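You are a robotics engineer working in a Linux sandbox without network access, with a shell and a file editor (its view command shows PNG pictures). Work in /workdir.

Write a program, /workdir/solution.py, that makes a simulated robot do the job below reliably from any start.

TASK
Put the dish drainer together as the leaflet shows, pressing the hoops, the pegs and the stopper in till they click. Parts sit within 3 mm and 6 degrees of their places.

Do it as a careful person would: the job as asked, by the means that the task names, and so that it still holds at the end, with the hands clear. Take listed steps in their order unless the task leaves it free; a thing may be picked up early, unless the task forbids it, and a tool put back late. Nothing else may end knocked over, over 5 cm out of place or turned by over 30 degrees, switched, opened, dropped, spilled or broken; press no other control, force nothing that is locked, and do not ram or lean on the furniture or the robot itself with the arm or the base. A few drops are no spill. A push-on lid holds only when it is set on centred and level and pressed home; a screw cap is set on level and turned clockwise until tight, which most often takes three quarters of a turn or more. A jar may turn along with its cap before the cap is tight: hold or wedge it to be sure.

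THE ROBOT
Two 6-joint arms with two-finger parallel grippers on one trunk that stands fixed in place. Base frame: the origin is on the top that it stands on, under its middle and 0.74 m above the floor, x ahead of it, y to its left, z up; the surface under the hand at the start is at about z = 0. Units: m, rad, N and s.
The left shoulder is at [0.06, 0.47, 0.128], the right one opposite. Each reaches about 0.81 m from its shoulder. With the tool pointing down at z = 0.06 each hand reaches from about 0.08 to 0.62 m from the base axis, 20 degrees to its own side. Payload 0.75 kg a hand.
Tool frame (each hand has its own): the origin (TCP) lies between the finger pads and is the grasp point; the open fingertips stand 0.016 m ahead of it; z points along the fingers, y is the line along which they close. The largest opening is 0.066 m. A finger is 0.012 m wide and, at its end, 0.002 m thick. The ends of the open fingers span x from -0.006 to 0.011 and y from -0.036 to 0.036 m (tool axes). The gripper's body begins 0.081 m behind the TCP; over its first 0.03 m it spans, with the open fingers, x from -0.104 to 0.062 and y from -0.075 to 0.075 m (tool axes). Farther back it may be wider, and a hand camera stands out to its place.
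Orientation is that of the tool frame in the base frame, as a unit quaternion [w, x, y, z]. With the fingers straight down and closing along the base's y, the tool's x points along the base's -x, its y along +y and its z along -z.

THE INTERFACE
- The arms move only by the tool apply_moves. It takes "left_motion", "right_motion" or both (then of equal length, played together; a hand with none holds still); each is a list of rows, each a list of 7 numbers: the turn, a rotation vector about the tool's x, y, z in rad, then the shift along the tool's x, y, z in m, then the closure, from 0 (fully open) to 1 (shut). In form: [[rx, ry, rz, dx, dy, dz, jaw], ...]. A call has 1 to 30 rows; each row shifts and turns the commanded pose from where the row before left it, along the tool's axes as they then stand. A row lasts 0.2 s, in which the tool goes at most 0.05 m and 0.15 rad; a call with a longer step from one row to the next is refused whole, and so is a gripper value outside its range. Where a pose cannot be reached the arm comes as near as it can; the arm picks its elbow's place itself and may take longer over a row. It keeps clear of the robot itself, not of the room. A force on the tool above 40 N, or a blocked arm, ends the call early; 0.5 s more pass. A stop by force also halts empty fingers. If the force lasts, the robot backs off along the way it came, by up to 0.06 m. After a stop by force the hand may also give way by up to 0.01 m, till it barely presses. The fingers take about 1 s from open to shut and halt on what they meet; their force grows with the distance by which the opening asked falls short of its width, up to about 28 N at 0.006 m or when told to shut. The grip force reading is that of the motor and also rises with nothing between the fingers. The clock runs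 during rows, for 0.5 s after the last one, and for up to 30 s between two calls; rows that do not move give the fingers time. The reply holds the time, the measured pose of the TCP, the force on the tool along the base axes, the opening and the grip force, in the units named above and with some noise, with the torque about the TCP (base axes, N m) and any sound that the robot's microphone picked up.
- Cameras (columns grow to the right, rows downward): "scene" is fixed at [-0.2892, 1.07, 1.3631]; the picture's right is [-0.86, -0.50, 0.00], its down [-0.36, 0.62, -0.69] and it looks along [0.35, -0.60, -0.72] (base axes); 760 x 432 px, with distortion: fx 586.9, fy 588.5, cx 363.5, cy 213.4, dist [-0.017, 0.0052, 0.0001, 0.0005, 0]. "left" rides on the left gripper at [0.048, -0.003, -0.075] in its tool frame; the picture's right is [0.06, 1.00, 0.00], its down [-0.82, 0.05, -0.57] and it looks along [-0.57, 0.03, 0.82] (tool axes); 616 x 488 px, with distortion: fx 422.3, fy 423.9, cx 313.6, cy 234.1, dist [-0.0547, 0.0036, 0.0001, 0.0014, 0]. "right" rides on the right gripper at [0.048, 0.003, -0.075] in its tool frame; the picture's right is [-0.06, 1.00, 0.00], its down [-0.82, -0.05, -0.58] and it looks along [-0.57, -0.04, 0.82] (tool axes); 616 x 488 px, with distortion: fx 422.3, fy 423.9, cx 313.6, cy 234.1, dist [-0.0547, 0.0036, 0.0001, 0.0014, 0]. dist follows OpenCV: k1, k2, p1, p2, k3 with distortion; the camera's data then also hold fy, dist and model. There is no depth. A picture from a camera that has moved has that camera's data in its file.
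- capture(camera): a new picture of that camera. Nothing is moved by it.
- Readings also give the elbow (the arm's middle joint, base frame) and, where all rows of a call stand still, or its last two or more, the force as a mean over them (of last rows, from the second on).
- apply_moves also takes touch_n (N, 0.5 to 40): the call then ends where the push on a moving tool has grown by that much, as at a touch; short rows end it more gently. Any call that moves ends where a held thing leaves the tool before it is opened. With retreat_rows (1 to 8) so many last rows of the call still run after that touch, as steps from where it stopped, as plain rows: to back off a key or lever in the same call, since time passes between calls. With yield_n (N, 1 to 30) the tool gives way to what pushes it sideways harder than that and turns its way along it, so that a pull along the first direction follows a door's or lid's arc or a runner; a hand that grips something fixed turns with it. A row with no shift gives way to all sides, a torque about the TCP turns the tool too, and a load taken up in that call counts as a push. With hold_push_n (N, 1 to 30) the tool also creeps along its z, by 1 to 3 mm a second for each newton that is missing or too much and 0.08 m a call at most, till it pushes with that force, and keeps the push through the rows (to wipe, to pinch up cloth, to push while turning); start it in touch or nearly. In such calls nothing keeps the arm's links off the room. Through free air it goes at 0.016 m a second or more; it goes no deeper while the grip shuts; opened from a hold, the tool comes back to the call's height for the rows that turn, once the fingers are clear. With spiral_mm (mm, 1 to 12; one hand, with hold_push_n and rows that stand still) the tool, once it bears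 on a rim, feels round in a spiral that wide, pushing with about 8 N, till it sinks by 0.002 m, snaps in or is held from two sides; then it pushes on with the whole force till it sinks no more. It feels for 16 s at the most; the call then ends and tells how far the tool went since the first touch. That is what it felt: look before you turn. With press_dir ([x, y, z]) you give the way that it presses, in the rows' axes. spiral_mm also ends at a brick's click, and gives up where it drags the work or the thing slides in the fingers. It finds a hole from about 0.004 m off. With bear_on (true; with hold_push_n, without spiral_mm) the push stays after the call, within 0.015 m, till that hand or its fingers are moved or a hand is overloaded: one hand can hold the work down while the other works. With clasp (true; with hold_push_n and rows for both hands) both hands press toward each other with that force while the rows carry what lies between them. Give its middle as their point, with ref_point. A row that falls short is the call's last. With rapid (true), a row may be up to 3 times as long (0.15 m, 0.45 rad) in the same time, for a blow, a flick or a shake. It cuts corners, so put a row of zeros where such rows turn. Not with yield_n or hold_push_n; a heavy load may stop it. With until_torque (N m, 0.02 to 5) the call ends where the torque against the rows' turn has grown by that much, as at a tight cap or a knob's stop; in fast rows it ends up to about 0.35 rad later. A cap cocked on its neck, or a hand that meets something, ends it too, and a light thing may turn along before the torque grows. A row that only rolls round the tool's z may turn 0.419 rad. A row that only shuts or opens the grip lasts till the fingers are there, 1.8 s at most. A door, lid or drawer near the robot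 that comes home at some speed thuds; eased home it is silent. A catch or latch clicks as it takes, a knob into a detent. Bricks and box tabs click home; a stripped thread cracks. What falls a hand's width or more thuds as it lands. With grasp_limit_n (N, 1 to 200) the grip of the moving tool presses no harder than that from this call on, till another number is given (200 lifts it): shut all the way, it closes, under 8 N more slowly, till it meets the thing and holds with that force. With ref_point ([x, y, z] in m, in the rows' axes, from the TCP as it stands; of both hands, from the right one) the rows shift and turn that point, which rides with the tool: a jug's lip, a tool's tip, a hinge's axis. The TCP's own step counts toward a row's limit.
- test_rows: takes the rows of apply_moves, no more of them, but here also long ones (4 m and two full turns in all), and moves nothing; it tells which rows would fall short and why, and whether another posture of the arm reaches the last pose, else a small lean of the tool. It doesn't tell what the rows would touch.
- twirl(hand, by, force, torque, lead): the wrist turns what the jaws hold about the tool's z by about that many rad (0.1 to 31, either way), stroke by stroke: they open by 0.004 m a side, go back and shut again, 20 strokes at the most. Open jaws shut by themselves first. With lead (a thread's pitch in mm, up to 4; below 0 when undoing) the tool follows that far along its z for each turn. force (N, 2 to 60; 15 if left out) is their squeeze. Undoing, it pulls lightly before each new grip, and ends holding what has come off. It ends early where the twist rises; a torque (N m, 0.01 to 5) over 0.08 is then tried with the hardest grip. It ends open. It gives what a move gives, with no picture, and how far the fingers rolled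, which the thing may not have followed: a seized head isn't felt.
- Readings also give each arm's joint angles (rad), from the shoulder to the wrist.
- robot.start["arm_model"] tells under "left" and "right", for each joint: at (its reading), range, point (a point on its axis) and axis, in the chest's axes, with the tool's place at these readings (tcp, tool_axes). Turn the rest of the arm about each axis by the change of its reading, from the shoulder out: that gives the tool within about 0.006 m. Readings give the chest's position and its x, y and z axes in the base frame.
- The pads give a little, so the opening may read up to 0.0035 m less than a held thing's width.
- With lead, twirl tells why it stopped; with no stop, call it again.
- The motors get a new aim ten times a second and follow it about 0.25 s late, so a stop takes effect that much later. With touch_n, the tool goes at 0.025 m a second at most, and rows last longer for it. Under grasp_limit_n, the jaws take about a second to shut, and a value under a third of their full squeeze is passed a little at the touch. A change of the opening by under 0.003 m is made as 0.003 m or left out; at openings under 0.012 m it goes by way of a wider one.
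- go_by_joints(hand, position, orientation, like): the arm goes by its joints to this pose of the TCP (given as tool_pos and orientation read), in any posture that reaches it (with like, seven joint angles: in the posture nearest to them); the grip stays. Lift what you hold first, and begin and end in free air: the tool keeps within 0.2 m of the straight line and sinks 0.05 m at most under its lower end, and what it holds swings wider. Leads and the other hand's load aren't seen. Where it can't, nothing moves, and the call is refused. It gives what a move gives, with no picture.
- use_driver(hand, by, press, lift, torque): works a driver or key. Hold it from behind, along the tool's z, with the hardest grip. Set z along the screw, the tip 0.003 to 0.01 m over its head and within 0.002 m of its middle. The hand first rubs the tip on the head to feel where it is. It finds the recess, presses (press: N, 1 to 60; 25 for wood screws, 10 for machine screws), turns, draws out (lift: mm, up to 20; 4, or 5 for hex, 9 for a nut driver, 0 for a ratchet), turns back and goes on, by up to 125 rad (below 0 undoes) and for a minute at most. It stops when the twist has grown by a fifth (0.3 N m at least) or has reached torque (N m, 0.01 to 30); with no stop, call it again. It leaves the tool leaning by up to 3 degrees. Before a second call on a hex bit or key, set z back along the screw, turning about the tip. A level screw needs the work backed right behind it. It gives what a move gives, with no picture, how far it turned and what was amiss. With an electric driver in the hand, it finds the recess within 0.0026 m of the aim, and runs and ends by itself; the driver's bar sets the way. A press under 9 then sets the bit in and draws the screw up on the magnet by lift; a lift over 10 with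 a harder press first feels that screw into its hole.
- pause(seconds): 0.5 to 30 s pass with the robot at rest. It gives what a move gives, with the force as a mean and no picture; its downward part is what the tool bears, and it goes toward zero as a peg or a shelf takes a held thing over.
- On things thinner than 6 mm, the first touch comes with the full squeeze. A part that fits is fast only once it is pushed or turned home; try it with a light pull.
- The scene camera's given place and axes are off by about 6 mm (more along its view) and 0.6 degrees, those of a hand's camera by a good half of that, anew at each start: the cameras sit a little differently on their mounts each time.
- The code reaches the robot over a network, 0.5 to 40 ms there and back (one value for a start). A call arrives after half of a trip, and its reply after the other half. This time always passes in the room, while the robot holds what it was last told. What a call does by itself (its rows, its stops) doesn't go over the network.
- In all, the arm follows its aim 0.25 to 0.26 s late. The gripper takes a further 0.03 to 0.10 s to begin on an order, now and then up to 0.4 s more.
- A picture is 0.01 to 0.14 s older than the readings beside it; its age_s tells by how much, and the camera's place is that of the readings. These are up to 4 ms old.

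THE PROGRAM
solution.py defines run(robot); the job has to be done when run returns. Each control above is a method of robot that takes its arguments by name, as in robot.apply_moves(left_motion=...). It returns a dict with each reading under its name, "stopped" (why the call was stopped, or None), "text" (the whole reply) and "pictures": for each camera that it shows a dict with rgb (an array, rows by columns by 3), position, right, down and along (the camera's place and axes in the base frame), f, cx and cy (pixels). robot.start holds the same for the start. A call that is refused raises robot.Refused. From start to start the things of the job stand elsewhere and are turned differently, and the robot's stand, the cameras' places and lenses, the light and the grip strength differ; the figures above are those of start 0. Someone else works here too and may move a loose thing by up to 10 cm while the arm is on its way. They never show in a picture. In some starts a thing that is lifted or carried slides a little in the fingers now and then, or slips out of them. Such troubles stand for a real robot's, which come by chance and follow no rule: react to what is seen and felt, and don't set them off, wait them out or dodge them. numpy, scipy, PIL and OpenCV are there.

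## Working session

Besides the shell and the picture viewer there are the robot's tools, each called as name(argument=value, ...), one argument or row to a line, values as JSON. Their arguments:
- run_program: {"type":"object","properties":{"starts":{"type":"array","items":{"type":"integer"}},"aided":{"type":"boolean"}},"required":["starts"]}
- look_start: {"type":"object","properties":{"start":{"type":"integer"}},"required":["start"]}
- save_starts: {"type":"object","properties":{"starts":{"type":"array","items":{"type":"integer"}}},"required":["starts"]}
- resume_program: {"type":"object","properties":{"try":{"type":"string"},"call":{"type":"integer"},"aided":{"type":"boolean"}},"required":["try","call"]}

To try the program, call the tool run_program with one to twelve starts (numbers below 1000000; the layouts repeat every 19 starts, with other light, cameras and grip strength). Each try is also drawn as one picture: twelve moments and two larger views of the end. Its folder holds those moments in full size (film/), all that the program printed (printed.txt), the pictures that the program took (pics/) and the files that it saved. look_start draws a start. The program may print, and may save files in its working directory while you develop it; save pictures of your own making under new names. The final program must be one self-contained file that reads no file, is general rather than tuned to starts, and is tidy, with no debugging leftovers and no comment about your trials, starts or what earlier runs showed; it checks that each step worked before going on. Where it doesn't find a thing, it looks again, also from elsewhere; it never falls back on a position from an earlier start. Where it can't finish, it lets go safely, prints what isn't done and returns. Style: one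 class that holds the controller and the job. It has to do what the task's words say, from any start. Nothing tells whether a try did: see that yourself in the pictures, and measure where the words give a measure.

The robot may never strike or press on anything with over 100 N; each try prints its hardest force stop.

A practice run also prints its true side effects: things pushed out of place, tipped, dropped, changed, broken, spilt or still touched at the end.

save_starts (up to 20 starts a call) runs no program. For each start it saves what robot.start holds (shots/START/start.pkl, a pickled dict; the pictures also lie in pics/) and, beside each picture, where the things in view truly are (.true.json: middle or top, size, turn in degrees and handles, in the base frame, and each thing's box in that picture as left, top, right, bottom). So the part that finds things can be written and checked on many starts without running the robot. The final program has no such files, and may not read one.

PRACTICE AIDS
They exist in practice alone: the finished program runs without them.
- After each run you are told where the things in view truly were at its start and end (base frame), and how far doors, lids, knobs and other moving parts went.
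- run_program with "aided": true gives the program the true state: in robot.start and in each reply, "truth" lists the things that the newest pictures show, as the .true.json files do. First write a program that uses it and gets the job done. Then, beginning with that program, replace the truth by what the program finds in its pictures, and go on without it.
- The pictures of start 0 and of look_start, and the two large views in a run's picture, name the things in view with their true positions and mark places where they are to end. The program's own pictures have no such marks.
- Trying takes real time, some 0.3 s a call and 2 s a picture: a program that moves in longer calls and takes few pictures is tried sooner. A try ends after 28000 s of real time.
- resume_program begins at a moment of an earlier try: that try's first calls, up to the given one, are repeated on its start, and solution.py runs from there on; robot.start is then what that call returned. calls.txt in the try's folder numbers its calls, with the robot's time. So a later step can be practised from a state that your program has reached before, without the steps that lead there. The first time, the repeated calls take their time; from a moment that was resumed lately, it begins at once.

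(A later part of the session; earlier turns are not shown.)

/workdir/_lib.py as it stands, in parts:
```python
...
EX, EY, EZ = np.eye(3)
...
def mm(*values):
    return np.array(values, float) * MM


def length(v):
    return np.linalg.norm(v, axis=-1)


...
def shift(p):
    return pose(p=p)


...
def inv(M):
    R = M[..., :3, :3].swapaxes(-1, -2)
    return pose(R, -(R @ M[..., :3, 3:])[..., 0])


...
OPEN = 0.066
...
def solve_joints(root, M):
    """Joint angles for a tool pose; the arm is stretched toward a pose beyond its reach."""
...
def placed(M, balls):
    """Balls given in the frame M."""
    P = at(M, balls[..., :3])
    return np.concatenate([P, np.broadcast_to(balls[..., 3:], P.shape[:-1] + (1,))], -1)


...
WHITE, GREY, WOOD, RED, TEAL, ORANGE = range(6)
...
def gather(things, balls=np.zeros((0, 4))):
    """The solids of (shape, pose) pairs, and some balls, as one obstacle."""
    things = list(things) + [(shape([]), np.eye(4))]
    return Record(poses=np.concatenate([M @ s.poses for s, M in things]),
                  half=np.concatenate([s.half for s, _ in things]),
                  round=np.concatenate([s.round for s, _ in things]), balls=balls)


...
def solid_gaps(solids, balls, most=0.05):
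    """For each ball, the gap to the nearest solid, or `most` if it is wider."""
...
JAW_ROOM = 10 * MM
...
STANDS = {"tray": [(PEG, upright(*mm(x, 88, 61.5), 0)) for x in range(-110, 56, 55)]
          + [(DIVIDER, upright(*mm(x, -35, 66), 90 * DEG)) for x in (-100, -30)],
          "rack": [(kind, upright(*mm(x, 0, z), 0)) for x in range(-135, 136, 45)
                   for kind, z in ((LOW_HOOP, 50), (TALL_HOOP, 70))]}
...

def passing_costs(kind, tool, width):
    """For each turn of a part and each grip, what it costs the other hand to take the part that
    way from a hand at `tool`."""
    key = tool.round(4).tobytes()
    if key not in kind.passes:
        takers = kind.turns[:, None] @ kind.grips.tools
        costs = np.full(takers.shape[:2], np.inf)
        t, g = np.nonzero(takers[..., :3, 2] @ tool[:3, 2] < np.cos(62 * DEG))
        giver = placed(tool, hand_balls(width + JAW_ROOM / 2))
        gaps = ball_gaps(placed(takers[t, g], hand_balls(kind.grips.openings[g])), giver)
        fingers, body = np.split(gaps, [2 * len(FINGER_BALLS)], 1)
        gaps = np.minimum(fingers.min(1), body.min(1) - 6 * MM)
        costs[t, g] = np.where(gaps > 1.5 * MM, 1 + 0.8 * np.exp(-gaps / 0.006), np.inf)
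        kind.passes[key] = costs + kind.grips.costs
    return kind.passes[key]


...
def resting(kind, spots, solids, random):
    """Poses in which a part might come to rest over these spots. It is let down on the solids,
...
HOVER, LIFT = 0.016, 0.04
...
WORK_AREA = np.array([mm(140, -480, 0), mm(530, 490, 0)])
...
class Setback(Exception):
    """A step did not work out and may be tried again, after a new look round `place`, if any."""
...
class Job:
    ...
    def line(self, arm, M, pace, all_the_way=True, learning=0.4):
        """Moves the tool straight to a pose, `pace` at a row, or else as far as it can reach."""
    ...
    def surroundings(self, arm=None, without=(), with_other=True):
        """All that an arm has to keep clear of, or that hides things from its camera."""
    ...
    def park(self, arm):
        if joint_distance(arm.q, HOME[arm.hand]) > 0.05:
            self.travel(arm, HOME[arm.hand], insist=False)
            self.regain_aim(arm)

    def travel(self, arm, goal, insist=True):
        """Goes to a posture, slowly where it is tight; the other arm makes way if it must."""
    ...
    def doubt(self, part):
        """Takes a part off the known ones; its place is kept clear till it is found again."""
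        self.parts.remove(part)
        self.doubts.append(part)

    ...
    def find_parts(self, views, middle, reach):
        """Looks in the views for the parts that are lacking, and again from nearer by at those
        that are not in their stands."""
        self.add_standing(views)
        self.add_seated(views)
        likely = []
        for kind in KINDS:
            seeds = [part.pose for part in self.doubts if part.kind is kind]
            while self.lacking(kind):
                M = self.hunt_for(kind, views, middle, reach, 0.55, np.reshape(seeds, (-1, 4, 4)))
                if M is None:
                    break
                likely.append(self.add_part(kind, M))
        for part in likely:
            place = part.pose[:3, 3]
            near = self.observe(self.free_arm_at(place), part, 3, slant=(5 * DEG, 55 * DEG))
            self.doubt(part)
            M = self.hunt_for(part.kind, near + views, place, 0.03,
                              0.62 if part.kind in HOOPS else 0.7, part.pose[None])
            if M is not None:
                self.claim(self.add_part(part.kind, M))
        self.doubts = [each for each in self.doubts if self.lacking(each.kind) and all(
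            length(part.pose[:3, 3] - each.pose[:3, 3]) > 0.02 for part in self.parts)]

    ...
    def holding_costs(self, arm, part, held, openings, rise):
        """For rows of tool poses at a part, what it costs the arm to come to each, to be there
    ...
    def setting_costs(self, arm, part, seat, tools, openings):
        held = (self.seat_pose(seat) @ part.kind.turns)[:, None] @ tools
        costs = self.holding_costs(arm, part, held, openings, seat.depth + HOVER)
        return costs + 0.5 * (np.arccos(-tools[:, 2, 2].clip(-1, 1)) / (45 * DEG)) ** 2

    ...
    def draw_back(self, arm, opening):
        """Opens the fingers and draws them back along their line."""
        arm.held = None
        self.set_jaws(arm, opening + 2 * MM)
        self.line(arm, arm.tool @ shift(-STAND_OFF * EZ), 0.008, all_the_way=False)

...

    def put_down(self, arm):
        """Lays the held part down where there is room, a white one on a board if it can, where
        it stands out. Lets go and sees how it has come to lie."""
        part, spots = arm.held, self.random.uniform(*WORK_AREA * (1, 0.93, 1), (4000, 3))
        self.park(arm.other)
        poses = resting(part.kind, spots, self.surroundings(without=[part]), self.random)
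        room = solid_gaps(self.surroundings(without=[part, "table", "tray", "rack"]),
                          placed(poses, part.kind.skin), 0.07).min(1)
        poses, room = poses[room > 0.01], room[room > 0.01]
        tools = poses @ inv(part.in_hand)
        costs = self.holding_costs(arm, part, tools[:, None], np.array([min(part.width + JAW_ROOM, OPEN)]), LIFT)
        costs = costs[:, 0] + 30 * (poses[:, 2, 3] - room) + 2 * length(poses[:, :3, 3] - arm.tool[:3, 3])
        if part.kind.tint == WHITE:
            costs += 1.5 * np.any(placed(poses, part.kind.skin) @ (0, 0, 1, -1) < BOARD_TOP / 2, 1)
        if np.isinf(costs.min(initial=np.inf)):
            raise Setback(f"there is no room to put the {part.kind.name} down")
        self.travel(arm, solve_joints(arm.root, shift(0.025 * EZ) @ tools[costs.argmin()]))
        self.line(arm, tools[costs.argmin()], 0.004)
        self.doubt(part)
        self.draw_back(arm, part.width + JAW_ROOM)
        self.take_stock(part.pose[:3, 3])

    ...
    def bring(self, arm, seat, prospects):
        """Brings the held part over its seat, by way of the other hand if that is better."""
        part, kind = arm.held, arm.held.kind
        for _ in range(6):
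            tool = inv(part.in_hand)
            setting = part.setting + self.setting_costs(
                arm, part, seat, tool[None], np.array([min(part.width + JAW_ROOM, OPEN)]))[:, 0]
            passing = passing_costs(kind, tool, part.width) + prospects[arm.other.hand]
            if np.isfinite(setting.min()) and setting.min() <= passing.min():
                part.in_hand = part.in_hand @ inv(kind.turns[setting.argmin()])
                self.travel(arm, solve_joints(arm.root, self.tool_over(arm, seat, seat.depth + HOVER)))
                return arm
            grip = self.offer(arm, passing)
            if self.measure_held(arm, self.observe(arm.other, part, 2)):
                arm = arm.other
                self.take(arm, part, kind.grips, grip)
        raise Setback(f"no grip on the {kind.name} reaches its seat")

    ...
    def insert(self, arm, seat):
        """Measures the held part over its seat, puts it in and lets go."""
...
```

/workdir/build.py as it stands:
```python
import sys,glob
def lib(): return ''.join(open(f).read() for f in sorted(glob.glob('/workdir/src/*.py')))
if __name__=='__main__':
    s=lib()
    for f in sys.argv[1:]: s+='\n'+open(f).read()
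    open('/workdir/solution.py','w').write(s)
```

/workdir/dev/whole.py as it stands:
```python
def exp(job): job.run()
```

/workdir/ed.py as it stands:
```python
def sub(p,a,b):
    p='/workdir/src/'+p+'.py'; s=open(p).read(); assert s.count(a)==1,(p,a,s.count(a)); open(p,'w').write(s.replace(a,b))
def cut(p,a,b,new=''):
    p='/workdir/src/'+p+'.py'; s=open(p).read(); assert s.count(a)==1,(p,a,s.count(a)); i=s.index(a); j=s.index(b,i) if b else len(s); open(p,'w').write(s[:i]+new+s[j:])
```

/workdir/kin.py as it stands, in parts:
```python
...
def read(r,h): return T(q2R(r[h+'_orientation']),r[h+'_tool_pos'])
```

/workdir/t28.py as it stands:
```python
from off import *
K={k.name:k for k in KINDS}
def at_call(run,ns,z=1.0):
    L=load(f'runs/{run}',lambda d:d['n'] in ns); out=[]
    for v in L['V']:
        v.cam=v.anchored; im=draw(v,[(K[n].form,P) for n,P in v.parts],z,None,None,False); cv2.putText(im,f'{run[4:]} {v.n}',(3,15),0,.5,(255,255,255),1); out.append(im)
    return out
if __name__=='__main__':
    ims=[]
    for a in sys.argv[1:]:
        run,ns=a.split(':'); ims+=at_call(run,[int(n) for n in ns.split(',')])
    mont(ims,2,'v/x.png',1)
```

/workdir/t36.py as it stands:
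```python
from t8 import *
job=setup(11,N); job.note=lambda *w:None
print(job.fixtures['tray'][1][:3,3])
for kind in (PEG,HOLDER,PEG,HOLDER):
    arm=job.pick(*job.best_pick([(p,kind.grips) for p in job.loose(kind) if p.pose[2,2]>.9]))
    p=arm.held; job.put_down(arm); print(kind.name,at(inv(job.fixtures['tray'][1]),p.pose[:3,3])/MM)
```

```bash
cd /workdir && cat > /tmp/e1.py <<'EOF'
from ed import *
cut('h_hands','''    def put_down(self''','''        self.doubt(part)
        self.draw_back(arm, part.width''','''    def free_place(self, arm):
        """A pose of the tool that lays the held part down where there is room: clear of the
        boards' edges, and a white part on a board, where it stands out."""
        part, spots = arm.held, self.random.uniform(*WORK_AREA * (1, 0.93, 1), (4000, 3))
        poses = resting(part.kind, spots, self.surroundings(without=[part]), self.random)
        room = solid_gaps(self.surroundings(without=[part, "table", *STANDS]),
                          placed(poses, part.kind.skin), 0.07).min(1)
        poses, room = poses[room > 0.01], room[room > 0.01]
        places, tools = poses[:, :3, 3], poses @ inv(part.in_hand)
        boards = gather(thing for name, thing in self.fixtures.items() if name in STANDS)
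        probes = np.array([mm(x, y, 4, 0) for x in (-30, 30) for y in (-30, 30)])
        on_board = solid_gaps(boards, placed(shift(places * (1, 1, 0)), probes)) < 0
        unfit = ~on_board.all(1) & (on_board.any(1) | (part.kind.tint == WHITE))
        costs = self.holding_costs(arm, part, tools[:, None], release_opening(part), LIFT)[:, 0]
        costs += 30 * (places[:, 2] - room) + 2 * length(places - arm.tool[:3, 3]) + 1.5 * unfit
        if np.isinf(costs.min(initial=np.inf)):
            raise Setback(f"there is no room to put the {part.kind.name} down")
        return tools[costs.argmin()]

    def put_down(self, arm):
        """Lays the held part down, lets go, and sees how it has come to lie."""
        self.park(arm.other)
        part, tool = arm.held, self.free_place(arm)
        self.travel(arm, solve_joints(arm.root, shift(0.025 * EZ) @ tool))
        self.line(arm, tool, 0.004)
''')
sub('h_hands','''            setting = part.setting + self.setting_costs(
                arm, part, seat, tool[None], np.array([min(part.width + JAW_ROOM, OPEN)]))[:, 0]''','''            setting = self.setting_costs(arm, part, seat, tool[None], release_opening(part))[:, 0]
            setting += part.setting''')
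sub('c_plus','''def passing_costs(''','''def release_opening(part):
    return np.array([min(part.width + JAW_ROOM, OPEN)])


def passing_costs(''')
EOF
python3 -c "import sys; sys.path.insert(0,'.'); exec(open('/tmp/e1.py').read())"; python3 t36.py
```

```text
[ 0.37 -0.28  0.  ]
put down [ 0.48 -0.2   0.06] [-0.07  0.09  0.99]
peg [111.71  77.15  60.61]
put down [ 0.48 -0.42  0.05] [ 0.03 -0.02  1.  ]
holder [ 107.96 -145.59   48.51]
put down [ 0.49 -0.33  0.06] [0.05 0.01 1.  ]
peg [116.11 -58.54  60.83]
put down [ 0.48 -0.45  0.05] [-0.01 -0.02  1.  ]
holder [ 108.32 -170.85   48.02]
```

```bash
cd /workdir && sed -i 's/+ 1.5 \* unfit/+ 2.5 * unfit/' src/h_hands.py && python3 t36.py && python3 build.py dev/rec.py dev/whole.py && python3 -c "import ast;ast.parse(open('solution.py').read())" && df -h /workdir | tail -1 && du -sh runs
```

```text
[ 0.37 -0.28  0.  ]
put down [ 0.48 -0.2   0.06] [-0.07  0.09  0.99]
peg [111.71  77.15  60.61]
put down [ 0.43 -0.36  0.06] [ 0.06 -0.11  0.99]
holder [ 53.43 -80.01  59.5 ]
put down [ 0.33 -0.24  0.06] [-0.04  0.02  1.  ]
peg [-44.34  33.65  60.85]
put down [ 0.44 -0.26  0.06] [0.   0.01 1.  ]
holder [70.83 11.81 56.54]
/dev/vda        252G  2.6G   79G   4% /
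1.1G	runs
```

run_program(
  starts=[19,28,29,31,33,34,36,37,39,54],
)

```text
start 19: the program ran to its end; ended at 1698 s after 815 calls; force stops 0; side effects: none; picture: runs/014_start19/film.png
truly, at the start (base frame, m): drainer base middle [0.387, 0.067, 0.018], turned -94.0 degrees; cutlery holder middle [0.324, -0.41, 0.054], turned 9.0 degrees; cutlery divider middle [0.343, -0.31, 0.066], turned -90.0 degrees; cutlery holder middle [0.445, -0.321, 0.057], turned 139.0 degrees; cutlery divider middle [0.273, -0.31, 0.066], turned -90.0 degrees; tall plate hoop middle [0.492, 0.39, 0.07], turned -8.0 degrees; tall plate hoop middle [0.448, 0.396, 0.07], turned -8.0 degrees; tall plate hoop middle [0.403, 0.403, 0.07], turned -8.0 degrees; low plate hoop middle [0.359, 0.409, 0.05], turned -8.0 degrees; low plate hoop middle [0.314, 0.415, 0.05], turned -8.0 degrees; low plate hoop middle [0.27, 0.422, 0.05], turned -8.0 degrees; low plate hoop middle [0.225, 0.428, 0.05], turned -8.0 degrees; glass peg middle [0.263, -0.187, 0.062], turned -90.0 degrees; glass peg middle [0.318, -0.187, 0.062], turned -90.0 degrees; glass peg middle [0.373, -0.187, 0.062], turned -90.0 degrees; glass peg middle [0.428, -0.187, 0.062], turned -90.0 degrees
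truly, at the end (base frame, m): drainer base middle [0.387, 0.067, 0.018], turned -94.0 degrees; cutlery holder middle [0.301, -0.061, 0.054], turned 86.0 degrees; cutlery divider middle [0.39, -0.067, 0.067], turned 86.0 degrees; cutlery holder middle [0.39, -0.067, 0.054], turned 86.0 degrees; cutlery divider middle [0.301, -0.061, 0.067], turned -94.0 degrees; tall plate hoop middle [0.345, 0.185, 0.081], turned -94.0 degrees; tall plate hoop middle [0.342, 0.151, 0.081], turned 86.0 degrees; tall plate hoop middle [0.347, 0.22, 0.081], turned -94.0 degrees; low plate hoop middle [0.333, 0.011, 0.061], turned -94.0 degrees; low plate hoop middle [0.34, 0.116, 0.061], turned 86.0 degrees; low plate hoop middle [0.337, 0.081, 0.061], turned -94.0 degrees; low plate hoop middle [0.335, 0.046, 0.061], turned -94.0 degrees; glass peg middle [0.481, 0.206, 0.073], turned -6.0 degrees; glass peg middle [0.477, 0.14, 0.073], turned -4.0 degrees; glass peg middle [0.472, 0.075, 0.073], turned -5.0 degrees; glass peg middle [0.468, 0.009, 0.073], turned -28.0 degrees
Setback: the holder is not where it was.
Setback: the right arm was stopped: stopped in row 6 (right hand): the held thing left the tool; the commanded pose is now the measured one.
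644 holder
The drainer is put together.
MB 612 cpu 412 calls 815

start 28: the program ran to its end; ended at 1756 s after 844 calls; force stops 0; side effects: none; picture: runs/014_start28/film.png
truly, at the start (base frame, m): drainer base middle [0.382, 0.052, 0.018], turned -91.0 degrees; cutlery holder middle [0.537, -0.276, 0.053], turned 4.0 degrees; cutlery divider middle [0.339, -0.339, 0.066], turned -87.0 degrees; cutlery holder middle [0.4, -0.378, 0.057], turned 21.0 degrees; cutlery divider middle [0.269, -0.342, 0.066], turned -87.0 degrees; tall plate hoop middle [0.504, 0.376, 0.07], turned -6.0 degrees; tall plate hoop middle [0.459, 0.38, 0.07], turned -6.0 degrees; tall plate hoop middle [0.414, 0.385, 0.07], turned -6.0 degrees; low plate hoop middle [0.369, 0.389, 0.05], turned -6.0 degrees; low plate hoop middle [0.324, 0.394, 0.05], turned -6.0 degrees; low plate hoop middle [0.28, 0.398, 0.05], turned -6.0 degrees; low plate hoop middle [0.235, 0.403, 0.05], turned -6.0 degrees; glass peg middle [0.253, -0.22, 0.062], turned -87.0 degrees; glass peg middle [0.308, -0.217, 0.062], turned -87.0 degrees; glass peg middle [0.363, -0.214, 0.062], turned -87.0 degrees; glass peg middle [0.418, -0.212, 0.062], turned -87.0 degrees
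truly, at the end (base frame, m): drainer base middle [0.381, 0.052, 0.018], turned -92.0 degrees; cutlery holder middle [0.3, -0.08, 0.054], turned -92.0 degrees; cutlery divider middle [0.39, -0.083, 0.067], turned 88.0 degrees; cutlery holder middle [0.39, -0.082, 0.054], turned -92.0 degrees; cutlery divider middle [0.3, -0.079, 0.067], turned -92.0 degrees; tall plate hoop middle [0.333, 0.133, 0.081], turned -92.0 degrees; tall plate hoop middle [0.334, 0.168, 0.081], turned 88.0 degrees; tall plate hoop middle [0.335, 0.203, 0.081], turned -92.0 degrees; low plate hoop middle [0.329, -0.007, 0.061], turned -92.0 degrees; low plate hoop middle [0.332, 0.098, 0.061], turned -92.0 degrees; low plate hoop middle [0.331, 0.063, 0.061], turned 88.0 degrees; low plate hoop middle [0.33, 0.028, 0.061], turned 88.0 degrees; glass peg middle [0.47, 0.194, 0.073], turned 17.0 degrees; glass peg middle [0.468, 0.128, 0.073], turned -3.0 degrees; glass peg middle [0.466, 0.062, 0.073], turned -6.0 degrees; glass peg middle [0.464, -0.004, 0.073], turned -6.0 degrees
Setback: the stopper could not be reached.
Setback: the low hoop has shifted in the fingers.
The drainer is put together.
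MB 602 cpu 429 calls 844

start 29: the program ran to its end; ended at 2196 s after 1015 calls; force stops 0; side effects: none; picture: runs/014_start29/film.png
truly, at the start (base frame, m): drainer base middle [0.357, 0.052, 0.018], turned 84.0 degrees; cutlery holder middle [0.286, -0.405, 0.054], turned 68.0 degrees; cutlery divider middle [0.343, -0.31, 0.066], turned -90.0 degrees; cutlery holder middle [0.538, -0.306, 0.055], turned -116.0 degrees; cutlery divider middle [0.273, -0.31, 0.066], turned -90.0 degrees; tall plate hoop middle [0.509, 0.401, 0.07], turned 3.0 degrees; tall plate hoop middle [0.464, 0.399, 0.07], turned 3.0 degrees; tall plate hoop middle [0.419, 0.396, 0.07], turned 3.0 degrees; low plate hoop middle [0.374, 0.393, 0.05], turned 3.0 degrees; low plate hoop middle [0.329, 0.391, 0.05], turned 3.0 degrees; low plate hoop middle [0.284, 0.388, 0.05], turned 3.0 degrees; low plate hoop middle [0.239, 0.386, 0.05], turned 3.0 degrees; glass peg middle [0.263, -0.187, 0.062], turned -90.0 degrees; glass peg middle [0.318, -0.187, 0.062], turned -90.0 degrees; glass peg middle [0.373, -0.187, 0.062], turned -90.0 degrees; glass peg middle [0.428, -0.187, 0.062], turned -90.0 degrees
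truly, at the end (base frame, m): drainer base middle [0.357, 0.052, 0.018], turned 84.0 degrees; cutlery holder middle [0.45, 0.178, 0.054], turned 84.0 degrees; cutlery divider middle [0.359, 0.188, 0.067], turned -96.0 degrees; cutlery holder middle [0.359, 0.187, 0.054], turned -96.0 degrees; cutlery divider middle [0.45, 0.178, 0.067], turned 84.0 degrees; tall plate hoop middle [0.39, -0.103, 0.081], turned 84.0 degrees; tall plate hoop middle [0.398, -0.033, 0.081], turned 84.0 degrees; tall plate hoop middle [0.394, -0.068, 0.081], turned 83.0 degrees; low plate hoop middle [0.413, 0.106, 0.061], turned 84.0 degrees; low plate hoop middle [0.402, 0.002, 0.061], turned -96.0 degrees; low plate hoop middle [0.405, 0.037, 0.061], turned -96.0 degrees; low plate hoop middle [0.409, 0.071, 0.061], turned 84.0 degrees; glass peg middle [0.256, -0.083, 0.073], turned -146.0 degrees; glass peg middle [0.264, -0.017, 0.073], turned -147.0 degrees; glass peg middle [0.271, 0.048, 0.073], turned -65.0 degrees; glass peg middle [0.278, 0.114, 0.073], turned -127.0 degrees
Setback: the low hoop has shifted in the fingers.
Setback: the low hoop does not show in the fingers.
Setback: the low hoop does not show in the fingers.
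Setback: the low hoop does not show in the fingers.
Setback: the low hoop does not show in the fingers.
Setback: the left arm was stopped: stopped in row 5 (left hand): the held thing left the tool; the commanded pose is now the measured one.
647 tall hoop
661 base
Setback: the tall hoop has shifted in the fingers.
Setback: the tall hoop has shifted in the fingers.
1007 base
The drainer is put together.
MB 612 cpu 469 calls 1015

start 31: the program ran to its end; ended at 1643 s after 827 calls; force stops 0; side effects: none; picture: runs/014_start31/film.png
truly, at the start (base frame, m): drainer base middle [0.303, 0.07, 0.018], turned -4.0 degrees; cutlery holder middle [0.469, -0.262, 0.057], turned -90.0 degrees; cutlery divider middle [0.344, -0.302, 0.066], turned -90.0 degrees; cutlery holder middle [0.505, -0.365, 0.057], turned -142.0 degrees; cutlery divider middle [0.274, -0.302, 0.066], turned -90.0 degrees; tall plate hoop middle [0.494, 0.403, 0.07], turned -4.0 degrees; tall plate hoop middle [0.449, 0.407, 0.07], turned -4.0 degrees; tall plate hoop middle [0.404, 0.41, 0.07], turned -4.0 degrees; low plate hoop middle [0.359, 0.414, 0.05], turned -4.0 degrees; low plate hoop middle [0.314, 0.417, 0.05], turned -4.0 degrees; low plate hoop middle [0.27, 0.421, 0.05], turned -4.0 degrees; low plate hoop middle [0.225, 0.424, 0.05], turned -4.0 degrees; glass peg middle [0.264, -0.179, 0.062], turned -90.0 degrees; glass peg middle [0.319, -0.179, 0.062], turned -90.0 degrees; glass peg middle [0.374, -0.179, 0.062], turned -90.0 degrees; glass peg middle [0.429, -0.179, 0.062], turned -90.0 degrees
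truly, at the end (base frame, m): drainer base middle [0.303, 0.07, 0.018], turned -4.0 degrees; cutlery holder middle [0.439, 0.074, 0.054], turned -4.0 degrees; cutlery divider middle [0.439, 0.074, 0.067], turned -4.0 degrees; cutlery holder middle [0.433, -0.015, 0.054], turned -4.0 degrees; cutlery divider middle [0.432, -0.016, 0.067], turned -4.0 degrees; tall plate hoop middle [0.22, 0.026, 0.081], turned 176.0 degrees; tall plate hoop middle [0.15, 0.03, 0.081], turned 176.0 degrees; tall plate hoop middle [0.185, 0.028, 0.081], turned 176.0 degrees; low plate hoop middle [0.36, 0.017, 0.061], turned 176.0 degrees; low plate hoop middle [0.255, 0.023, 0.061], turned -4.0 degrees; low plate hoop middle [0.29, 0.021, 0.061], turned -4.0 degrees; low plate hoop middle [0.325, 0.019, 0.061], turned -4.0 degrees; glass peg middle [0.164, 0.165, 0.073], turned 23.0 degrees; glass peg middle [0.23, 0.16, 0.073], turned 6.0 degrees; glass peg middle [0.295, 0.156, 0.073], turned 22.0 degrees; glass peg middle [0.361, 0.152, 0.073], turned 5.0 degrees
The drainer is put together.
MB 583 cpu 323 calls 827

start 33: the program ran to its end; ended at 1587 s after 816 calls; force stops 0; side effects: none; picture: runs/014_start33/film.png
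truly, at the start (base frame, m): drainer base middle [0.383, 0.063, 0.018], turned -91.0 degrees; cutlery holder middle [0.418, -0.271, 0.057], turned 68.0 degrees; cutlery divider middle [0.343, -0.31, 0.066], turned -90.0 degrees; cutlery holder middle [0.535, -0.4, 0.054], turned 58.0 degrees; cutlery divider middle [0.273, -0.31, 0.066], turned -90.0 degrees; tall plate hoop middle [0.501, 0.407, 0.07], turned -1.0 degrees; tall plate hoop middle [0.456, 0.407, 0.07], turned -1.0 degrees; tall plate hoop middle [0.411, 0.408, 0.07], turned -1.0 degrees; low plate hoop middle [0.366, 0.409, 0.05], turned -1.0 degrees; low plate hoop middle [0.321, 0.41, 0.05], turned -1.0 degrees; low plate hoop middle [0.276, 0.411, 0.05], turned -1.0 degrees; low plate hoop middle [0.231, 0.412, 0.05], turned -1.0 degrees; glass peg middle [0.263, -0.187, 0.062], turned -90.0 degrees; glass peg middle [0.318, -0.187, 0.062], turned -90.0 degrees; glass peg middle [0.373, -0.187, 0.062], turned -90.0 degrees; glass peg middle [0.428, -0.187, 0.062], turned -90.0 degrees
truly, at the end (base frame, m): drainer base middle [0.383, 0.063, 0.018], turned -91.0 degrees; cutlery holder middle [0.394, -0.071, 0.054], turned -91.0 degrees; cutlery divider middle [0.394, -0.071, 0.067], turned 89.0 degrees; cutlery holder middle [0.304, -0.07, 0.054], turned -91.0 degrees; cutlery divider middle [0.304, -0.07, 0.067], turned -91.0 degrees; tall plate hoop middle [0.334, 0.144, 0.081], turned 90.0 degrees; tall plate hoop middle [0.335, 0.179, 0.081], turned -91.0 degrees; tall plate hoop middle [0.335, 0.214, 0.081], turned -91.0 degrees; low plate hoop middle [0.332, 0.004, 0.061], turned -91.0 degrees; low plate hoop middle [0.334, 0.109, 0.061], turned -91.0 degrees; low plate hoop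 middle [0.333, 0.074, 0.061], turned 89.0 degrees; low plate hoop middle [0.333, 0.039, 0.061], turned 89.0 degrees; glass peg middle [0.47, 0.207, 0.073], turned 19.0 degrees; glass peg middle [0.469, 0.141, 0.073], turned -23.0 degrees; glass peg middle [0.468, 0.075, 0.073], turned -3.0 degrees; glass peg middle [0.467, 0.009, 0.073], turned -5.0 degrees
The drainer is put together.
MB 598 cpu 314 calls 816

start 34: the program ran to its end; ended at 1677 s after 835 calls; force stops 0; side effects: none; picture: runs/014_start34/film.png
truly, at the start (base frame, m): drainer base middle [0.327, -0.001, 0.018], turned -93.0 degrees; cutlery holder middle [0.234, -0.457, 0.054], turned 23.0 degrees; cutlery divider middle [0.288, -0.36, 0.066], turned -89.0 degrees; cutlery holder middle [0.459, -0.27, 0.057], turned 69.0 degrees; cutlery divider middle [0.218, -0.361, 0.066], turned -89.0 degrees; tall plate hoop middle [0.453, 0.341, 0.07], turned 5.0 degrees; tall plate hoop middle [0.408, 0.336, 0.07], turned 5.0 degrees; tall plate hoop middle [0.363, 0.332, 0.07], turned 5.0 degrees; low plate hoop middle [0.319, 0.328, 0.05], turned 5.0 degrees; low plate hoop middle [0.274, 0.324, 0.05], turned 5.0 degrees; low plate hoop middle [0.229, 0.319, 0.05], turned 5.0 degrees; low plate hoop middle [0.184, 0.315, 0.05], turned 5.0 degrees; glass peg middle [0.206, -0.238, 0.062], turned -89.0 degrees; glass peg middle [0.261, -0.237, 0.062], turned -89.0 degrees; glass peg middle [0.316, -0.237, 0.062], turned -89.0 degrees; glass peg middle [0.371, -0.236, 0.062], turned -89.0 degrees
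truly, at the end (base frame, m): drainer base middle [0.327, 0.0, 0.018], turned -93.0 degrees; cutlery holder middle [0.242, -0.13, 0.054], turned -93.0 degrees; cutlery divider middle [0.332, -0.134, 0.067], turned -93.0 degrees; cutlery holder middle [0.332, -0.135, 0.054], turned 87.0 degrees; cutlery divider middle [0.242, -0.13, 0.067], turned -93.0 degrees; tall plate hoop middle [0.286, 0.152, 0.081], turned 87.0 degrees; tall plate hoop middle [0.284, 0.117, 0.081], turned 87.0 degrees; tall plate hoop middle [0.282, 0.082, 0.081], turned -93.0 degrees; low plate hoop middle [0.274, -0.058, 0.061], turned 87.0 degrees; low plate hoop middle [0.28, 0.047, 0.061], turned 87.0 degrees; low plate hoop middle [0.278, 0.012, 0.061], turned -93.0 degrees; low plate hoop middle [0.276, -0.023, 0.061], turned 87.0 degrees; glass peg middle [0.42, 0.14, 0.073], turned 15.0 degrees; glass peg middle [0.416, 0.074, 0.073], turned -7.0 degrees; glass peg middle [0.413, 0.008, 0.073], turned -81.0 degrees; glass peg middle [0.409, -0.058, 0.073], turned -81.0 degrees
Setback: the left camera finds no place to look from.
Setback: the tall hoop has shifted in the fingers.
The drainer is put together.
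MB 583 cpu 334 calls 835

start 36: the program ran to its end; ended at 1832 s after 910 calls; force stops 0; side effects: none; picture: runs/014_start36/film.png
truly, at the start (base frame, m): drainer base middle [0.386, 0.062, 0.018], turned -87.0 degrees; cutlery holder middle [0.443, -0.296, 0.057], turned -22.0 degrees; cutlery divider middle [0.343, -0.31, 0.066], turned -90.0 degrees; cutlery holder middle [0.413, -0.387, 0.057], turned -95.0 degrees; cutlery divider middle [0.273, -0.31, 0.066], turned -90.0 degrees; tall plate hoop middle [0.5, 0.359, 0.07], turned -1.0 degrees; tall plate hoop middle [0.455, 0.36, 0.07], turned -1.0 degrees; tall plate hoop middle [0.41, 0.361, 0.07], turned -1.0 degrees; low plate hoop middle [0.365, 0.361, 0.05], turned -1.0 degrees; low plate hoop middle [0.32, 0.362, 0.05], turned -1.0 degrees; low plate hoop middle [0.275, 0.363, 0.05], turned -1.0 degrees; low plate hoop middle [0.23, 0.363, 0.05], turned -1.0 degrees; glass peg middle [0.263, -0.187, 0.062], turned -90.0 degrees; glass peg middle [0.318, -0.187, 0.062], turned -90.0 degrees; glass peg middle [0.373, -0.187, 0.062], turned -90.0 degrees; glass peg middle [0.428, -0.187, 0.062], turned -90.0 degrees
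truly, at the end (base frame, m): drainer base middle [0.386, 0.062, 0.018], turned -86.0 degrees; cutlery holder middle [0.407, -0.071, 0.054], turned 94.0 degrees; cutlery divider middle [0.407, -0.07, 0.067], turned 94.0 degrees; cutlery holder middle [0.317, -0.077, 0.054], turned -86.0 degrees; cutlery divider middle [0.316, -0.076, 0.067], turned 94.0 degrees; tall plate hoop middle [0.331, 0.139, 0.081], turned -86.0 degrees; tall plate hoop middle [0.329, 0.174, 0.081], turned 94.0 degrees; tall plate hoop middle [0.327, 0.209, 0.081], turned -86.0 degrees; low plate hoop middle [0.34, -0.001, 0.061], turned -86.0 degrees; low plate hoop middle [0.333, 0.104, 0.061], turned 94.0 degrees; low plate hoop middle [0.336, 0.069, 0.061], turned -87.0 degrees; low plate hoop middle [0.338, 0.034, 0.061], turned -87.0 degrees; glass peg middle [0.462, 0.212, 0.073], turned 23.0 degrees; glass peg middle [0.466, 0.146, 0.073], turned -18.0 degrees; glass peg middle [0.47, 0.08, 0.073], turned -7.0 degrees; glass peg middle [0.474, 0.014, 0.073], turned -22.0 degrees
Setback: the peg is not where it was.
Setback: the tall hoop has shifted in the fingers.
Setback: the tall hoop has shifted in the fingers.
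Setback: the tall hoop has shifted in the fingers.
The drainer is put together.
MB 604 cpu 383 calls 910

start 37: the program ran to its end; ended at 1641 s after 857 calls; force stops 0; side effects: none; picture: runs/014_start37/film.png
truly, at the start (base frame, m): drainer base middle [0.282, -0.013, 0.018], turned -171.0 degrees; cutlery holder middle [0.349, -0.287, 0.057], turned -102.0 degrees; cutlery divider middle [0.286, -0.359, 0.066], turned -86.0 degrees; cutlery holder middle [0.459, -0.308, 0.057], turned -43.0 degrees; cutlery divider middle [0.217, -0.364, 0.066], turned -86.0 degrees; tall plate hoop middle [0.446, 0.309, 0.07], turned -9.0 degrees; tall plate hoop middle [0.402, 0.316, 0.07], turned -9.0 degrees; tall plate hoop middle [0.358, 0.323, 0.07], turned -9.0 degrees; low plate hoop middle [0.313, 0.33, 0.05], turned -9.0 degrees; low plate hoop middle [0.269, 0.337, 0.05], turned -9.0 degrees; low plate hoop middle [0.224, 0.345, 0.05], turned -9.0 degrees; low plate hoop middle [0.18, 0.352, 0.05], turned -9.0 degrees; glass peg middle [0.198, -0.242, 0.062], turned -86.0 degrees; glass peg middle [0.253, -0.238, 0.062], turned -86.0 degrees; glass peg middle [0.308, -0.234, 0.062], turned -86.0 degrees; glass peg middle [0.363, -0.231, 0.062], turned -86.0 degrees
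truly, at the end (base frame, m): drainer base middle [0.282, -0.013, 0.018], turned -170.0 degrees; cutlery holder middle [0.151, -0.047, 0.054], turned 9.0 degrees; cutlery divider middle [0.15, -0.047, 0.067], turned -171.0 degrees; cutlery holder middle [0.136, 0.043, 0.054], turned 10.0 degrees; cutlery divider middle [0.137, 0.043, 0.067], turned -170.0 degrees; tall plate hoop middle [0.352, 0.05, 0.081], turned -170.0 degrees; tall plate hoop middle [0.421, 0.061, 0.081], turned 10.0 degrees; tall plate hoop middle [0.387, 0.055, 0.081], turned -170.0 degrees; low plate hoop middle [0.214, 0.026, 0.061], turned 9.0 degrees; low plate hoop middle [0.318, 0.044, 0.061], turned 10.0 degrees; low plate hoop middle [0.283, 0.038, 0.061], turned 9.0 degrees; low plate hoop middle [0.249, 0.032, 0.061], turned -170.0 degrees; glass peg middle [0.374, -0.084, 0.073], turned 140.0 degrees; glass peg middle [0.439, -0.073, 0.073], turned 158.0 degrees; glass peg middle [0.309, -0.095, 0.073], turned 136.0 degrees; glass peg middle [0.244, -0.105, 0.073], turned -160.0 degrees
Setback: the low hoop has shifted in the fingers.
The drainer is put together.
MB 582 cpu 328 calls 857

start 39: the program ran to its end; ended at 1694 s after 837 calls; force stops 0; side effects: none; picture: runs/014_start39/film.png
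truly, at the start (base frame, m): drainer base middle [0.271, 0.025, 0.018], turned 175.0 degrees; cutlery holder middle [0.443, -0.321, 0.057], turned -129.0 degrees; cutlery divider middle [0.296, -0.375, 0.066], turned -89.0 degrees; cutlery holder middle [0.467, -0.41, 0.057], turned 98.0 degrees; cutlery divider middle [0.226, -0.377, 0.066], turned -89.0 degrees; tall plate hoop middle [0.449, 0.324, 0.07], turned 4.0 degrees; tall plate hoop middle [0.404, 0.32, 0.07], turned 4.0 degrees; tall plate hoop middle [0.36, 0.317, 0.07], turned 4.0 degrees; low plate hoop middle [0.315, 0.314, 0.05], turned 4.0 degrees; low plate hoop middle [0.27, 0.31, 0.05], turned 4.0 degrees; low plate hoop middle [0.225, 0.307, 0.05], turned 4.0 degrees; low plate hoop middle [0.18, 0.304, 0.05], turned 4.0 degrees; glass peg middle [0.213, -0.254, 0.062], turned -89.0 degrees; glass peg middle [0.267, -0.252, 0.062], turned -89.0 degrees; glass peg middle [0.322, -0.251, 0.062], turned -89.0 degrees; glass peg middle [0.377, -0.25, 0.062], turned -89.0 degrees
truly, at the end (base frame, m): drainer base middle [0.271, 0.025, 0.018], turned 175.0 degrees; cutlery holder middle [0.136, 0.024, 0.054], turned 175.0 degrees; cutlery divider middle [0.136, 0.024, 0.067], turned 175.0 degrees; cutlery holder middle [0.144, 0.114, 0.054], turned 175.0 degrees; cutlery divider middle [0.144, 0.113, 0.067], turned 175.0 degrees; tall plate hoop middle [0.425, 0.062, 0.081], turned -5.0 degrees; tall plate hoop middle [0.355, 0.068, 0.081], turned 175.0 degrees; tall plate hoop middle [0.39, 0.065, 0.081], turned -5.0 degrees; low plate hoop middle [0.215, 0.08, 0.061], turned 175.0 degrees; low plate hoop middle [0.32, 0.071, 0.061], turned -5.0 degrees; low plate hoop middle [0.285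, 0.074, 0.061], turned -5.0 degrees; low plate hoop middle [0.25, 0.077, 0.061], turned -5.0 degrees; glass peg middle [0.211, -0.055, 0.073], turned -154.0 degrees; glass peg middle [0.276, -0.061, 0.073], turned 86.0 degrees; glass peg middle [0.408, -0.072, 0.073], turned -174.0 degrees; glass peg middle [0.342, -0.066, 0.073], turned 83.0 degrees
Setback: the stopper could not be reached.
The drainer is put together.
MB 598 cpu 390 calls 837

start 54: the program ran to its end; ended at 1602 s after 810 calls; force stops 0; side effects: none; picture: runs/014_start54/film.png
truly, at the start (base frame, m): drainer base middle [0.303, 0.067, 0.018], turned -19.0 degrees; cutlery holder middle [0.413, -0.321, 0.057], turned -131.0 degrees; cutlery divider middle [0.346, -0.308, 0.066], turned -87.0 degrees; cutlery holder middle [0.51, -0.372, 0.057], turned 178.0 degrees; cutlery divider middle [0.276, -0.311, 0.066], turned -87.0 degrees; tall plate hoop middle [0.502, 0.406, 0.07], turned 5.0 degrees; tall plate hoop middle [0.457, 0.403, 0.07], turned 5.0 degrees; tall plate hoop middle [0.413, 0.399, 0.07], turned 5.0 degrees; low plate hoop middle [0.368, 0.395, 0.05], turned 5.0 degrees; low plate hoop middle [0.323, 0.392, 0.05], turned 5.0 degrees; low plate hoop middle [0.278, 0.388, 0.05], turned 5.0 degrees; low plate hoop middle [0.233, 0.384, 0.05], turned 5.0 degrees; glass peg middle [0.261, -0.189, 0.062], turned -87.0 degrees; glass peg middle [0.316, -0.186, 0.062], turned -87.0 degrees; glass peg middle [0.371, -0.184, 0.062], turned -87.0 degrees; glass peg middle [0.426, -0.181, 0.062], turned -87.0 degrees
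truly, at the end (base frame, m): drainer base middle [0.302, 0.066, 0.018], turned -19.0 degrees; cutlery holder middle [0.405, -0.05, 0.054], turned -19.0 degrees; cutlery divider middle [0.405, -0.05, 0.067], turned 162.0 degrees; cutlery holder middle [0.434, 0.035, 0.054], turned 161.0 degrees; cutlery divider middle [0.434, 0.035, 0.067], turned 161.0 degrees; tall plate hoop middle [0.211, 0.045, 0.081], turned 161.0 degrees; tall plate hoop middle [0.178, 0.056, 0.081], turned 161.0 degrees; tall plate hoop middle [0.144, 0.067, 0.081], turned 161.0 degrees; low plate hoop middle [0.343, 0.0, 0.061], turned -19.0 degrees; low plate hoop middle [0.244, 0.033, 0.061], turned -19.0 degrees; low plate hoop middle [0.277, 0.022, 0.061], turned -19.0 degrees; low plate hoop middle [0.31, 0.011, 0.061], turned -19.0 degrees; glass peg middle [0.192, 0.193, 0.073], turned 28.0 degrees; glass peg middle [0.255, 0.172, 0.073], turned 50.0 degrees; glass peg middle [0.317, 0.151, 0.073], turned 29.0 degrees; glass peg middle [0.38, 0.13, 0.073], turned 10.0 degrees
The drainer is put together.
MB 588 cpu 306 calls 810
```

```bash
cd /workdir; cat t25.py; python3 t25.py 014 2>&1 | tail -12; grep -vE "anchor|trim|step|press|dip|sink|near" runs/014_start29/notes.txt | awk '/SETBACK the low hoop has shifted/{f=1} f' | cut -c1-140 | head -70; grep -B4 -A3 "finds no place" runs/014_start34/notes.txt | cut -c1-150
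```

```text
from off import *
ims=[]
for run in sys.argv[1:]:
    L=pickle.load(open(f'runs/{run}/log.pkl','rb')); base=L['base']; seat=leaflet_seats()[0]; M=base@seat.place
    n=len(L['views']); 
    last=[d for d in L['views'] if sum(length(p[1][:3,3]-M[:3,3])<.004 for p in d['parts'] if p[0]=='stopper') and not any(h and h[0]=='stopper' for h in d['held'])]
    if '13' in run: last=last[:120]
    def sc(d):
        e=inv(d['anchored'])@M; p=e[:3,3]
        return (abs(p[0]/p[2])<.6 and -.5<p[1]/p[2]<.1 and p[2]>0)*(1/length(p))*(1+ .5*(1-abs(e[2,2])))*(1+d['n']/3000)
    ns=[d['n'] for d in sorted(last,key=sc)[-14:]]
    V=load(f'runs/{run}',lambda d:d['n'] in ns)['V']
    best=[]
    for v in V:
        v.cam=v.anchored
        around=gather([(BASE,base)]+[({k.name:k for k in KINDS}[nm].form,P) for nm,P in v.parts if nm!='stopper'])
        f=fit([v],STOPPER.form,M,stiffness(1.5*MM,2*DEG),around); best.append((f.hits,v,f,around))
    _,v,f,around=max(best,key=lambda b:b[0]); u=project(v,M[:3,3])
    print(run,v.n,f.hits,round(f.share,2),gap(f.pose,M)*UNITS)
    im=draw(v,[(STOPPER.form,M)],2.5,around,(u[0]-55,u[1]-55,110,110),False); cv2.putText(im,run[4:],(3,15),0,.5,(255,255,255),1); ims.append(im)
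mont(ims,5,'v/stop.png',1)
Traceback (most recent call last):
  File "/workdir/t25.py", line 4, in <module>
    L=pickle.load(open(f'runs/{run}/log.pkl','rb')); base=L['base']; seat=leaflet_seats()[0]; M=base@seat.place
                  ~~~~^^^^^^^^^^^^^^^^^^^^^^^^^^^^
FileNotFoundError: [Errno 2] No such file or directory: 'runs/014/log.pkl'
362 1532s SETBACK the low hoop has shifted in the fingers
362 1532s ===== low hoop 6
371 1562s refit low hoop 189 0.9 [ 0.36 -0.11 -0.32  0.09  0.25  0.23]
380 1577s    # ['heard: snap']
385 1582s refit low hoop 75 1.0 [ 0.28  0.03  0.57  0.18 -0.57 -0.27]
385 1582s check [ 0.28  0.03  0.57  0.18 -0.57 -0.27]
385 1582s ===== low hoop 7
385 1584s pick low hoop left 0.37 w12 at [ 0.  -1.5 37. ] tilt 0 
391 1592s refit low hoop 13 0.76 [-0.02  0.05  0.04  0.01 -0.64  0.19]
395 1596s at grip 34.0 [ 0.3   0.63 -0.25 -0.19  0.02  0.08]
396 1597s shut 11.0 12.0 28.4 [ 0.41  0.43 -0.64 -0.11  0.1   0.08]
405 1619s refit low hoop 171 0.93 [-0.01  0.16  0.34 -0.15 -0.03 -0.35]
418 1637s    # ['heard: snap']
423 1643s refit low hoop 69 0.96 [ 0.24  0.14  0.52 -0.01 -0.41 -0.11]
423 1643s check [ 0.24  0.14  0.52 -0.01 -0.41 -0.11]
423 1643s ===== low hoop 8
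423 1644s pick low hoop left 3.49 w12 at [ 0.   21.32 34.07] tilt 75 
430 1656s refit low hoop 34 0.89 [ 0.04  1.12  0.51 -0.13 -0.55  0.23]
434 1659s at grip 22.0 [ 0.62  0.45  0.72  0.13 -0.21 -0.1 ]
435 1660s shut 11.0 12.0 28.7 [ 0.32  0.15  0.22  0.24 -0.13  0.14]
436 1662s pass right 2.95 w5 at [ 0.   53.35 -0.2 ] tilt 120
442 1683s refit low hoop 117 0.76 [-0.78 -1.31  0.3  -0.12 -0.31  0.36]
445 1697s refit low hoop 28 0.68 [ 0.62 -0.   -0.16 -0.2   0.07 -0.42]
449 1701s at grip 27.4 [ 0.02  0.5   0.32  0.34 -0.15  0.08]
450 1702s shut 3.2 5.4 28.7 [-0.12  1.01  0.93  0.15  0.13  0.06]
452 1705s pass left 1.27 w12 at [ 0.  -1.5 37. ] tilt 0
459 1723s refit low hoop 21 0.21 [ 0.55  0.34  0.5  -0.21  1.54  1.64]
459 1727s   slid 28 0.3 [ 0.21  9.41  1.12  3.12  0.73 -8.61]
459 1727s SETBACK the low hoop does not show in the fingers
459 1727s ===== low hoop 8
459 1728s pass left 1.27 w12 at [ 0.   1.5 37. ] tilt 0
464 1740s refit low hoop 34 0.28 [-0.73 -0.87  0.64  0.8   1.45  0.81]
464 1741s SETBACK the low hoop does not show in the fingers
464 1741s ===== low hoop 8
464 1742s pass left 1.27 w12 at [ 0.  -1.5 37. ] tilt 0
469 1755s refit low hoop 34 0.34 [-0.52 -0.56  0.39 -2.85  0.12  0.71]
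469 1756s SETBACK the low hoop does not show in the fingers
469 1756s ===== low hoop 8
469 1756s pass left 1.27 w12 at [ 0.   1.5 37. ] tilt 0
474 1768s refit low hoop 35 0.35 [ 1.98  0.39 -1.07 -1.07 -1.15  0.71]
474 1770s   slid 42 0.57 [-3.37  6.07 17.07 -3.16 -1.65  3.88]
474 1770s pass left 1.26 w12 at [ 0.  -1.5 37. ] tilt 0
479 1782s refit low hoop 23 0.21 [ 2.47 -2.4  -0.84  0.51 -1.12 -1.28]
479 1786s   slid 36 0.25 [ -7.21 -20.82 -42.24   9.22   7.42  -4.42]
479 1786s SETBACK the low hoop does not show in the fingers
479 1786s ===== low hoop 8
500 1825s fixture base 0 0.0 [0. 0. 0. 0. 0. 0.]
500 1825s fixture rack 0 0.0 [0. 0. 0. 0. 0. 0.]
500 1825s fixture tray 130 0.92 [-0.19 -0.68  0.2   0.1  -0.07  0.15]
500 1825s refit divider 123 0.98 [ 0.06  0.3  -0.   -0.08 -0.05  0.44]
500 1825s refit divider 201 0.99 [ 0.09  0.21 -0.14  0.02  0.01  0.17]
500 1825s refit holder 543 0.93 [ 0.13 -0.12 -0.19  0.06 -0.07  0.02]
500 1826s refit holder 297 0.95 [ 0.19 -0.29  0.02  0.05  0.12 -0.28]
500 1839s hunt low hoop 521 0.98 [ 394.12 -436.07   41.33]
500 1839s found low hoop [ 394.12 -436.07   41.33] [ 0.  0. -1.]
507 1872s hunt low hoop 786 0.97 [ 394.19 -436.06   41.77]
507 1872s found low hoop [ 394.19 -436.06   41.77] [ 0.  0. -1.]
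507 1872s pick low hoop right 2.04 w5 at [ 0.   51.85 -2.8 ] tilt 120 
511 1886s refit low hoop 47 0.76 [-0.15 -0.21  1.4  -0.05  0.65 -0.18]
515 1889s at grip 27.4 [ 0.07 -0.93  0.58 -0.03 -0.12 -0.1 ]
516 1890s shut 4.6 5.4 29.3 [-0.02 -0.23  0.28 -0.03 -0.12 -0.1 ]
517 1891s pass left 1.26 w12 at [ 0.  -1.5 37. ] tilt 0
522 1905s refit low hoop 81 0.73 [-0.45  1.56  0.62 -0.42 -0.31  0.85]
524 1910s refit low hoop 16 0.7 [-0.36  0.24  0.36 -0.24  0.07  0.34]
528 1914s at grip 34.0 [-0.31  0.3   0.64 -0.1  -0.07  0.11]
529 1915s shut 11.0 12.0 29.1 [ 0.61 -1.11  2.14 -0.14 -0.04  0.19]
539 1935s refit low hoop 167 0.81 [ 0.55  0.86 -0.81 -0.24  0.22 -0.37]
552 1952s    # ['heard: snap']
557 1958s refit low hoop 73 0.92 [ 0.26  0.16  0.34 -0.06  0.08 -0.01]
557 1958s check [ 0.26  0.16  0.34 -0.06  0.08 -0.01]
4 4s SETBACK the left camera finds no place to look from
24 82s cal left 9 off [-0.    0.11 -0.4  -0.55  2.37 -3.8 ] mount [ 4.64 -1.9  -6.35] [-0.45  0.2  -0.05] root [-0.   -0.   -0.03] base [319.18  -2.08
46 152s cal right 9 off [-0.12  0.11 -0.    1.96 -1.59  2.9 ] mount [-0.99 -1.19 -3.06] [-0.21 -0.26  0.06] root [-1.29 -0.67  0.62] base [327.19   2.
46 165s leaflet 305 0.9838709677419355 [0.5  0.02 0.  ]
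```

```bash
cd /workdir && sed -i "/if '13' in run/d" t25.py && python3 t25.py $(ls runs | grep ^014_); for r in runs/014_*; do echo -n "$(grep -c 'heard: .*snap' $r/notes.txt)/$(grep -c 'heard: .*pop' $r/notes.txt)/$(grep -c thud $r/notes.txt) "; done; echo; python3 t28.py 014_start29:445,459,464,474; head -8 runs/014_start34/calls.txt | cut -c1-200; grep " cal " runs/014_start34/notes.txt; grep -h " cal left" runs/014*/notes.txt | sed 's/.*base/base/' > /tmp/l; grep -h " cal right" runs/014*/notes.txt | sed 's/.*base/base/' | paste /tmp/l -; grep -E "MOVED|fixture base" runs/014_start29/notes.txt
```

```text
014_start19 264 38 1.0 [ 0.07 -0.22  0.5  -0.11 -0.16  0.  ]
014_start28 296 37 1.0 [-0.17 -0.27  0.37  0.05  0.15 -0.  ]
014_start29 430 36 0.97 [ 0.    0.07 -0.1   0.05 -0.26  0.  ]
014_start31 312 34 1.0 [ 0.15 -0.37  0.04  0.2  -0.22 -0.  ]
014_start33 140 34 0.97 [ 0.31  0.22  0.51 -0.08 -0.33  0.  ]
014_start34 145 33 1.0 [ 0.1   0.25  0.07  1.08  0.58 -0.  ]
014_start36 316 36 1.0 [ 0.08 -0.22  0.6  -0.24 -0.2  -0.  ]
014_start37 257 36 0.97 [ 0.1  -0.26  0.15  0.2   0.19  0.  ]
014_start39 169 36 1.0 [-0.21  0.08  0.42  0.29 -0.15 -0.  ]
014_start54 143 33 0.94 [-0.45  0.35  0.23  0.3  -0.67 -0.  ]
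12/0/0 12/0/0 12/0/0 12/0/0 12/0/0 12/0/0 12/0/0 12/0/0 12/0/0 12/0/0 
1 0.8 s go_by_joints
2 1.5 s go_by_joints
3 4.7 s apply_moves
4 5.4 s go_by_joints
5 7.6 s apply_moves
6 7.6 s capture
7 19.7 s apply_moves
8 19.7 s capture
24 82s cal left 9 off [-0.    0.11 -0.4  -0.55  2.37 -3.8 ] mount [ 4.64 -1.9  -6.35] [-0.45  0.2  -0.05] root [-0.   -0.   -0.03] base [319.18  -2.08] -93.48 rms 0.48 82s
46 152s cal right 9 off [-0.12  0.11 -0.    1.96 -1.59  2.9 ] mount [-0.99 -1.19 -3.06] [-0.21 -0.26  0.06] root [-1.29 -0.67  0.62] base [327.19   2.35] -92.66 rms 0.61 152s
base [372.24  66.37] -93.92 rms 0.82 67s	base [380.01  72.86] -93.06 rms 0.76 136s
base [384.13  56.33] -91.02 rms 0.80 65s	base [380.19  51.26] -91.58 rms 0.84 129s
base [358.24  53.89] 83.86 rms 0.61 77s	base [357.18  54.86] 83.85 rms 0.54 143s
base [299.1   70.07] -3.89 rms 0.95 68s	base [300.57  70.76] -3.71 rms 0.72 132s
base [382.55  61.6 ] -91.0 rms 0.65 77s	base [381.51  64.41] -90.9 rms 0.77 141s
base [319.18  -2.08] -93.48 rms 0.48 82s	base [327.19   2.35] -92.66 rms 0.61 152s
base [394.54  63.95] -86.14 rms 0.57 63s	base [390.2  60. ] -86.73 rms 0.57 121s
base [278.21 -12.42] -170.5 rms 0.74 65s	base [284.01 -10.47] -170.03 rms 0.73 139s
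base [294.09  40.66] 178.64 rms 15.31 75s	base [269.22  27.57] 175.7 rms 10.89 155s
base [297.43  68.12] -18.62 rms 0.64 73s	base [299.99  69.13] -18.38 rms 0.55 134s
500 1825s fixture base 0 0.0 [0. 0. 0. 0. 0. 0.]
661 2149s fixture base 445 0.62 [ 0.14  3.44  0.21  0.31  0.13 -0.01]
661 2149s MOVED base [ 0.14  3.44  0.    0.    0.   -0.01]
1007 2834s fixture base 1792 0.71 [-0.69 -3.65  0.18  0.04 -0.01  0.12]
1007 2834s MOVED base [-0.69 -3.65  0.    0.    0.    0.12]
```

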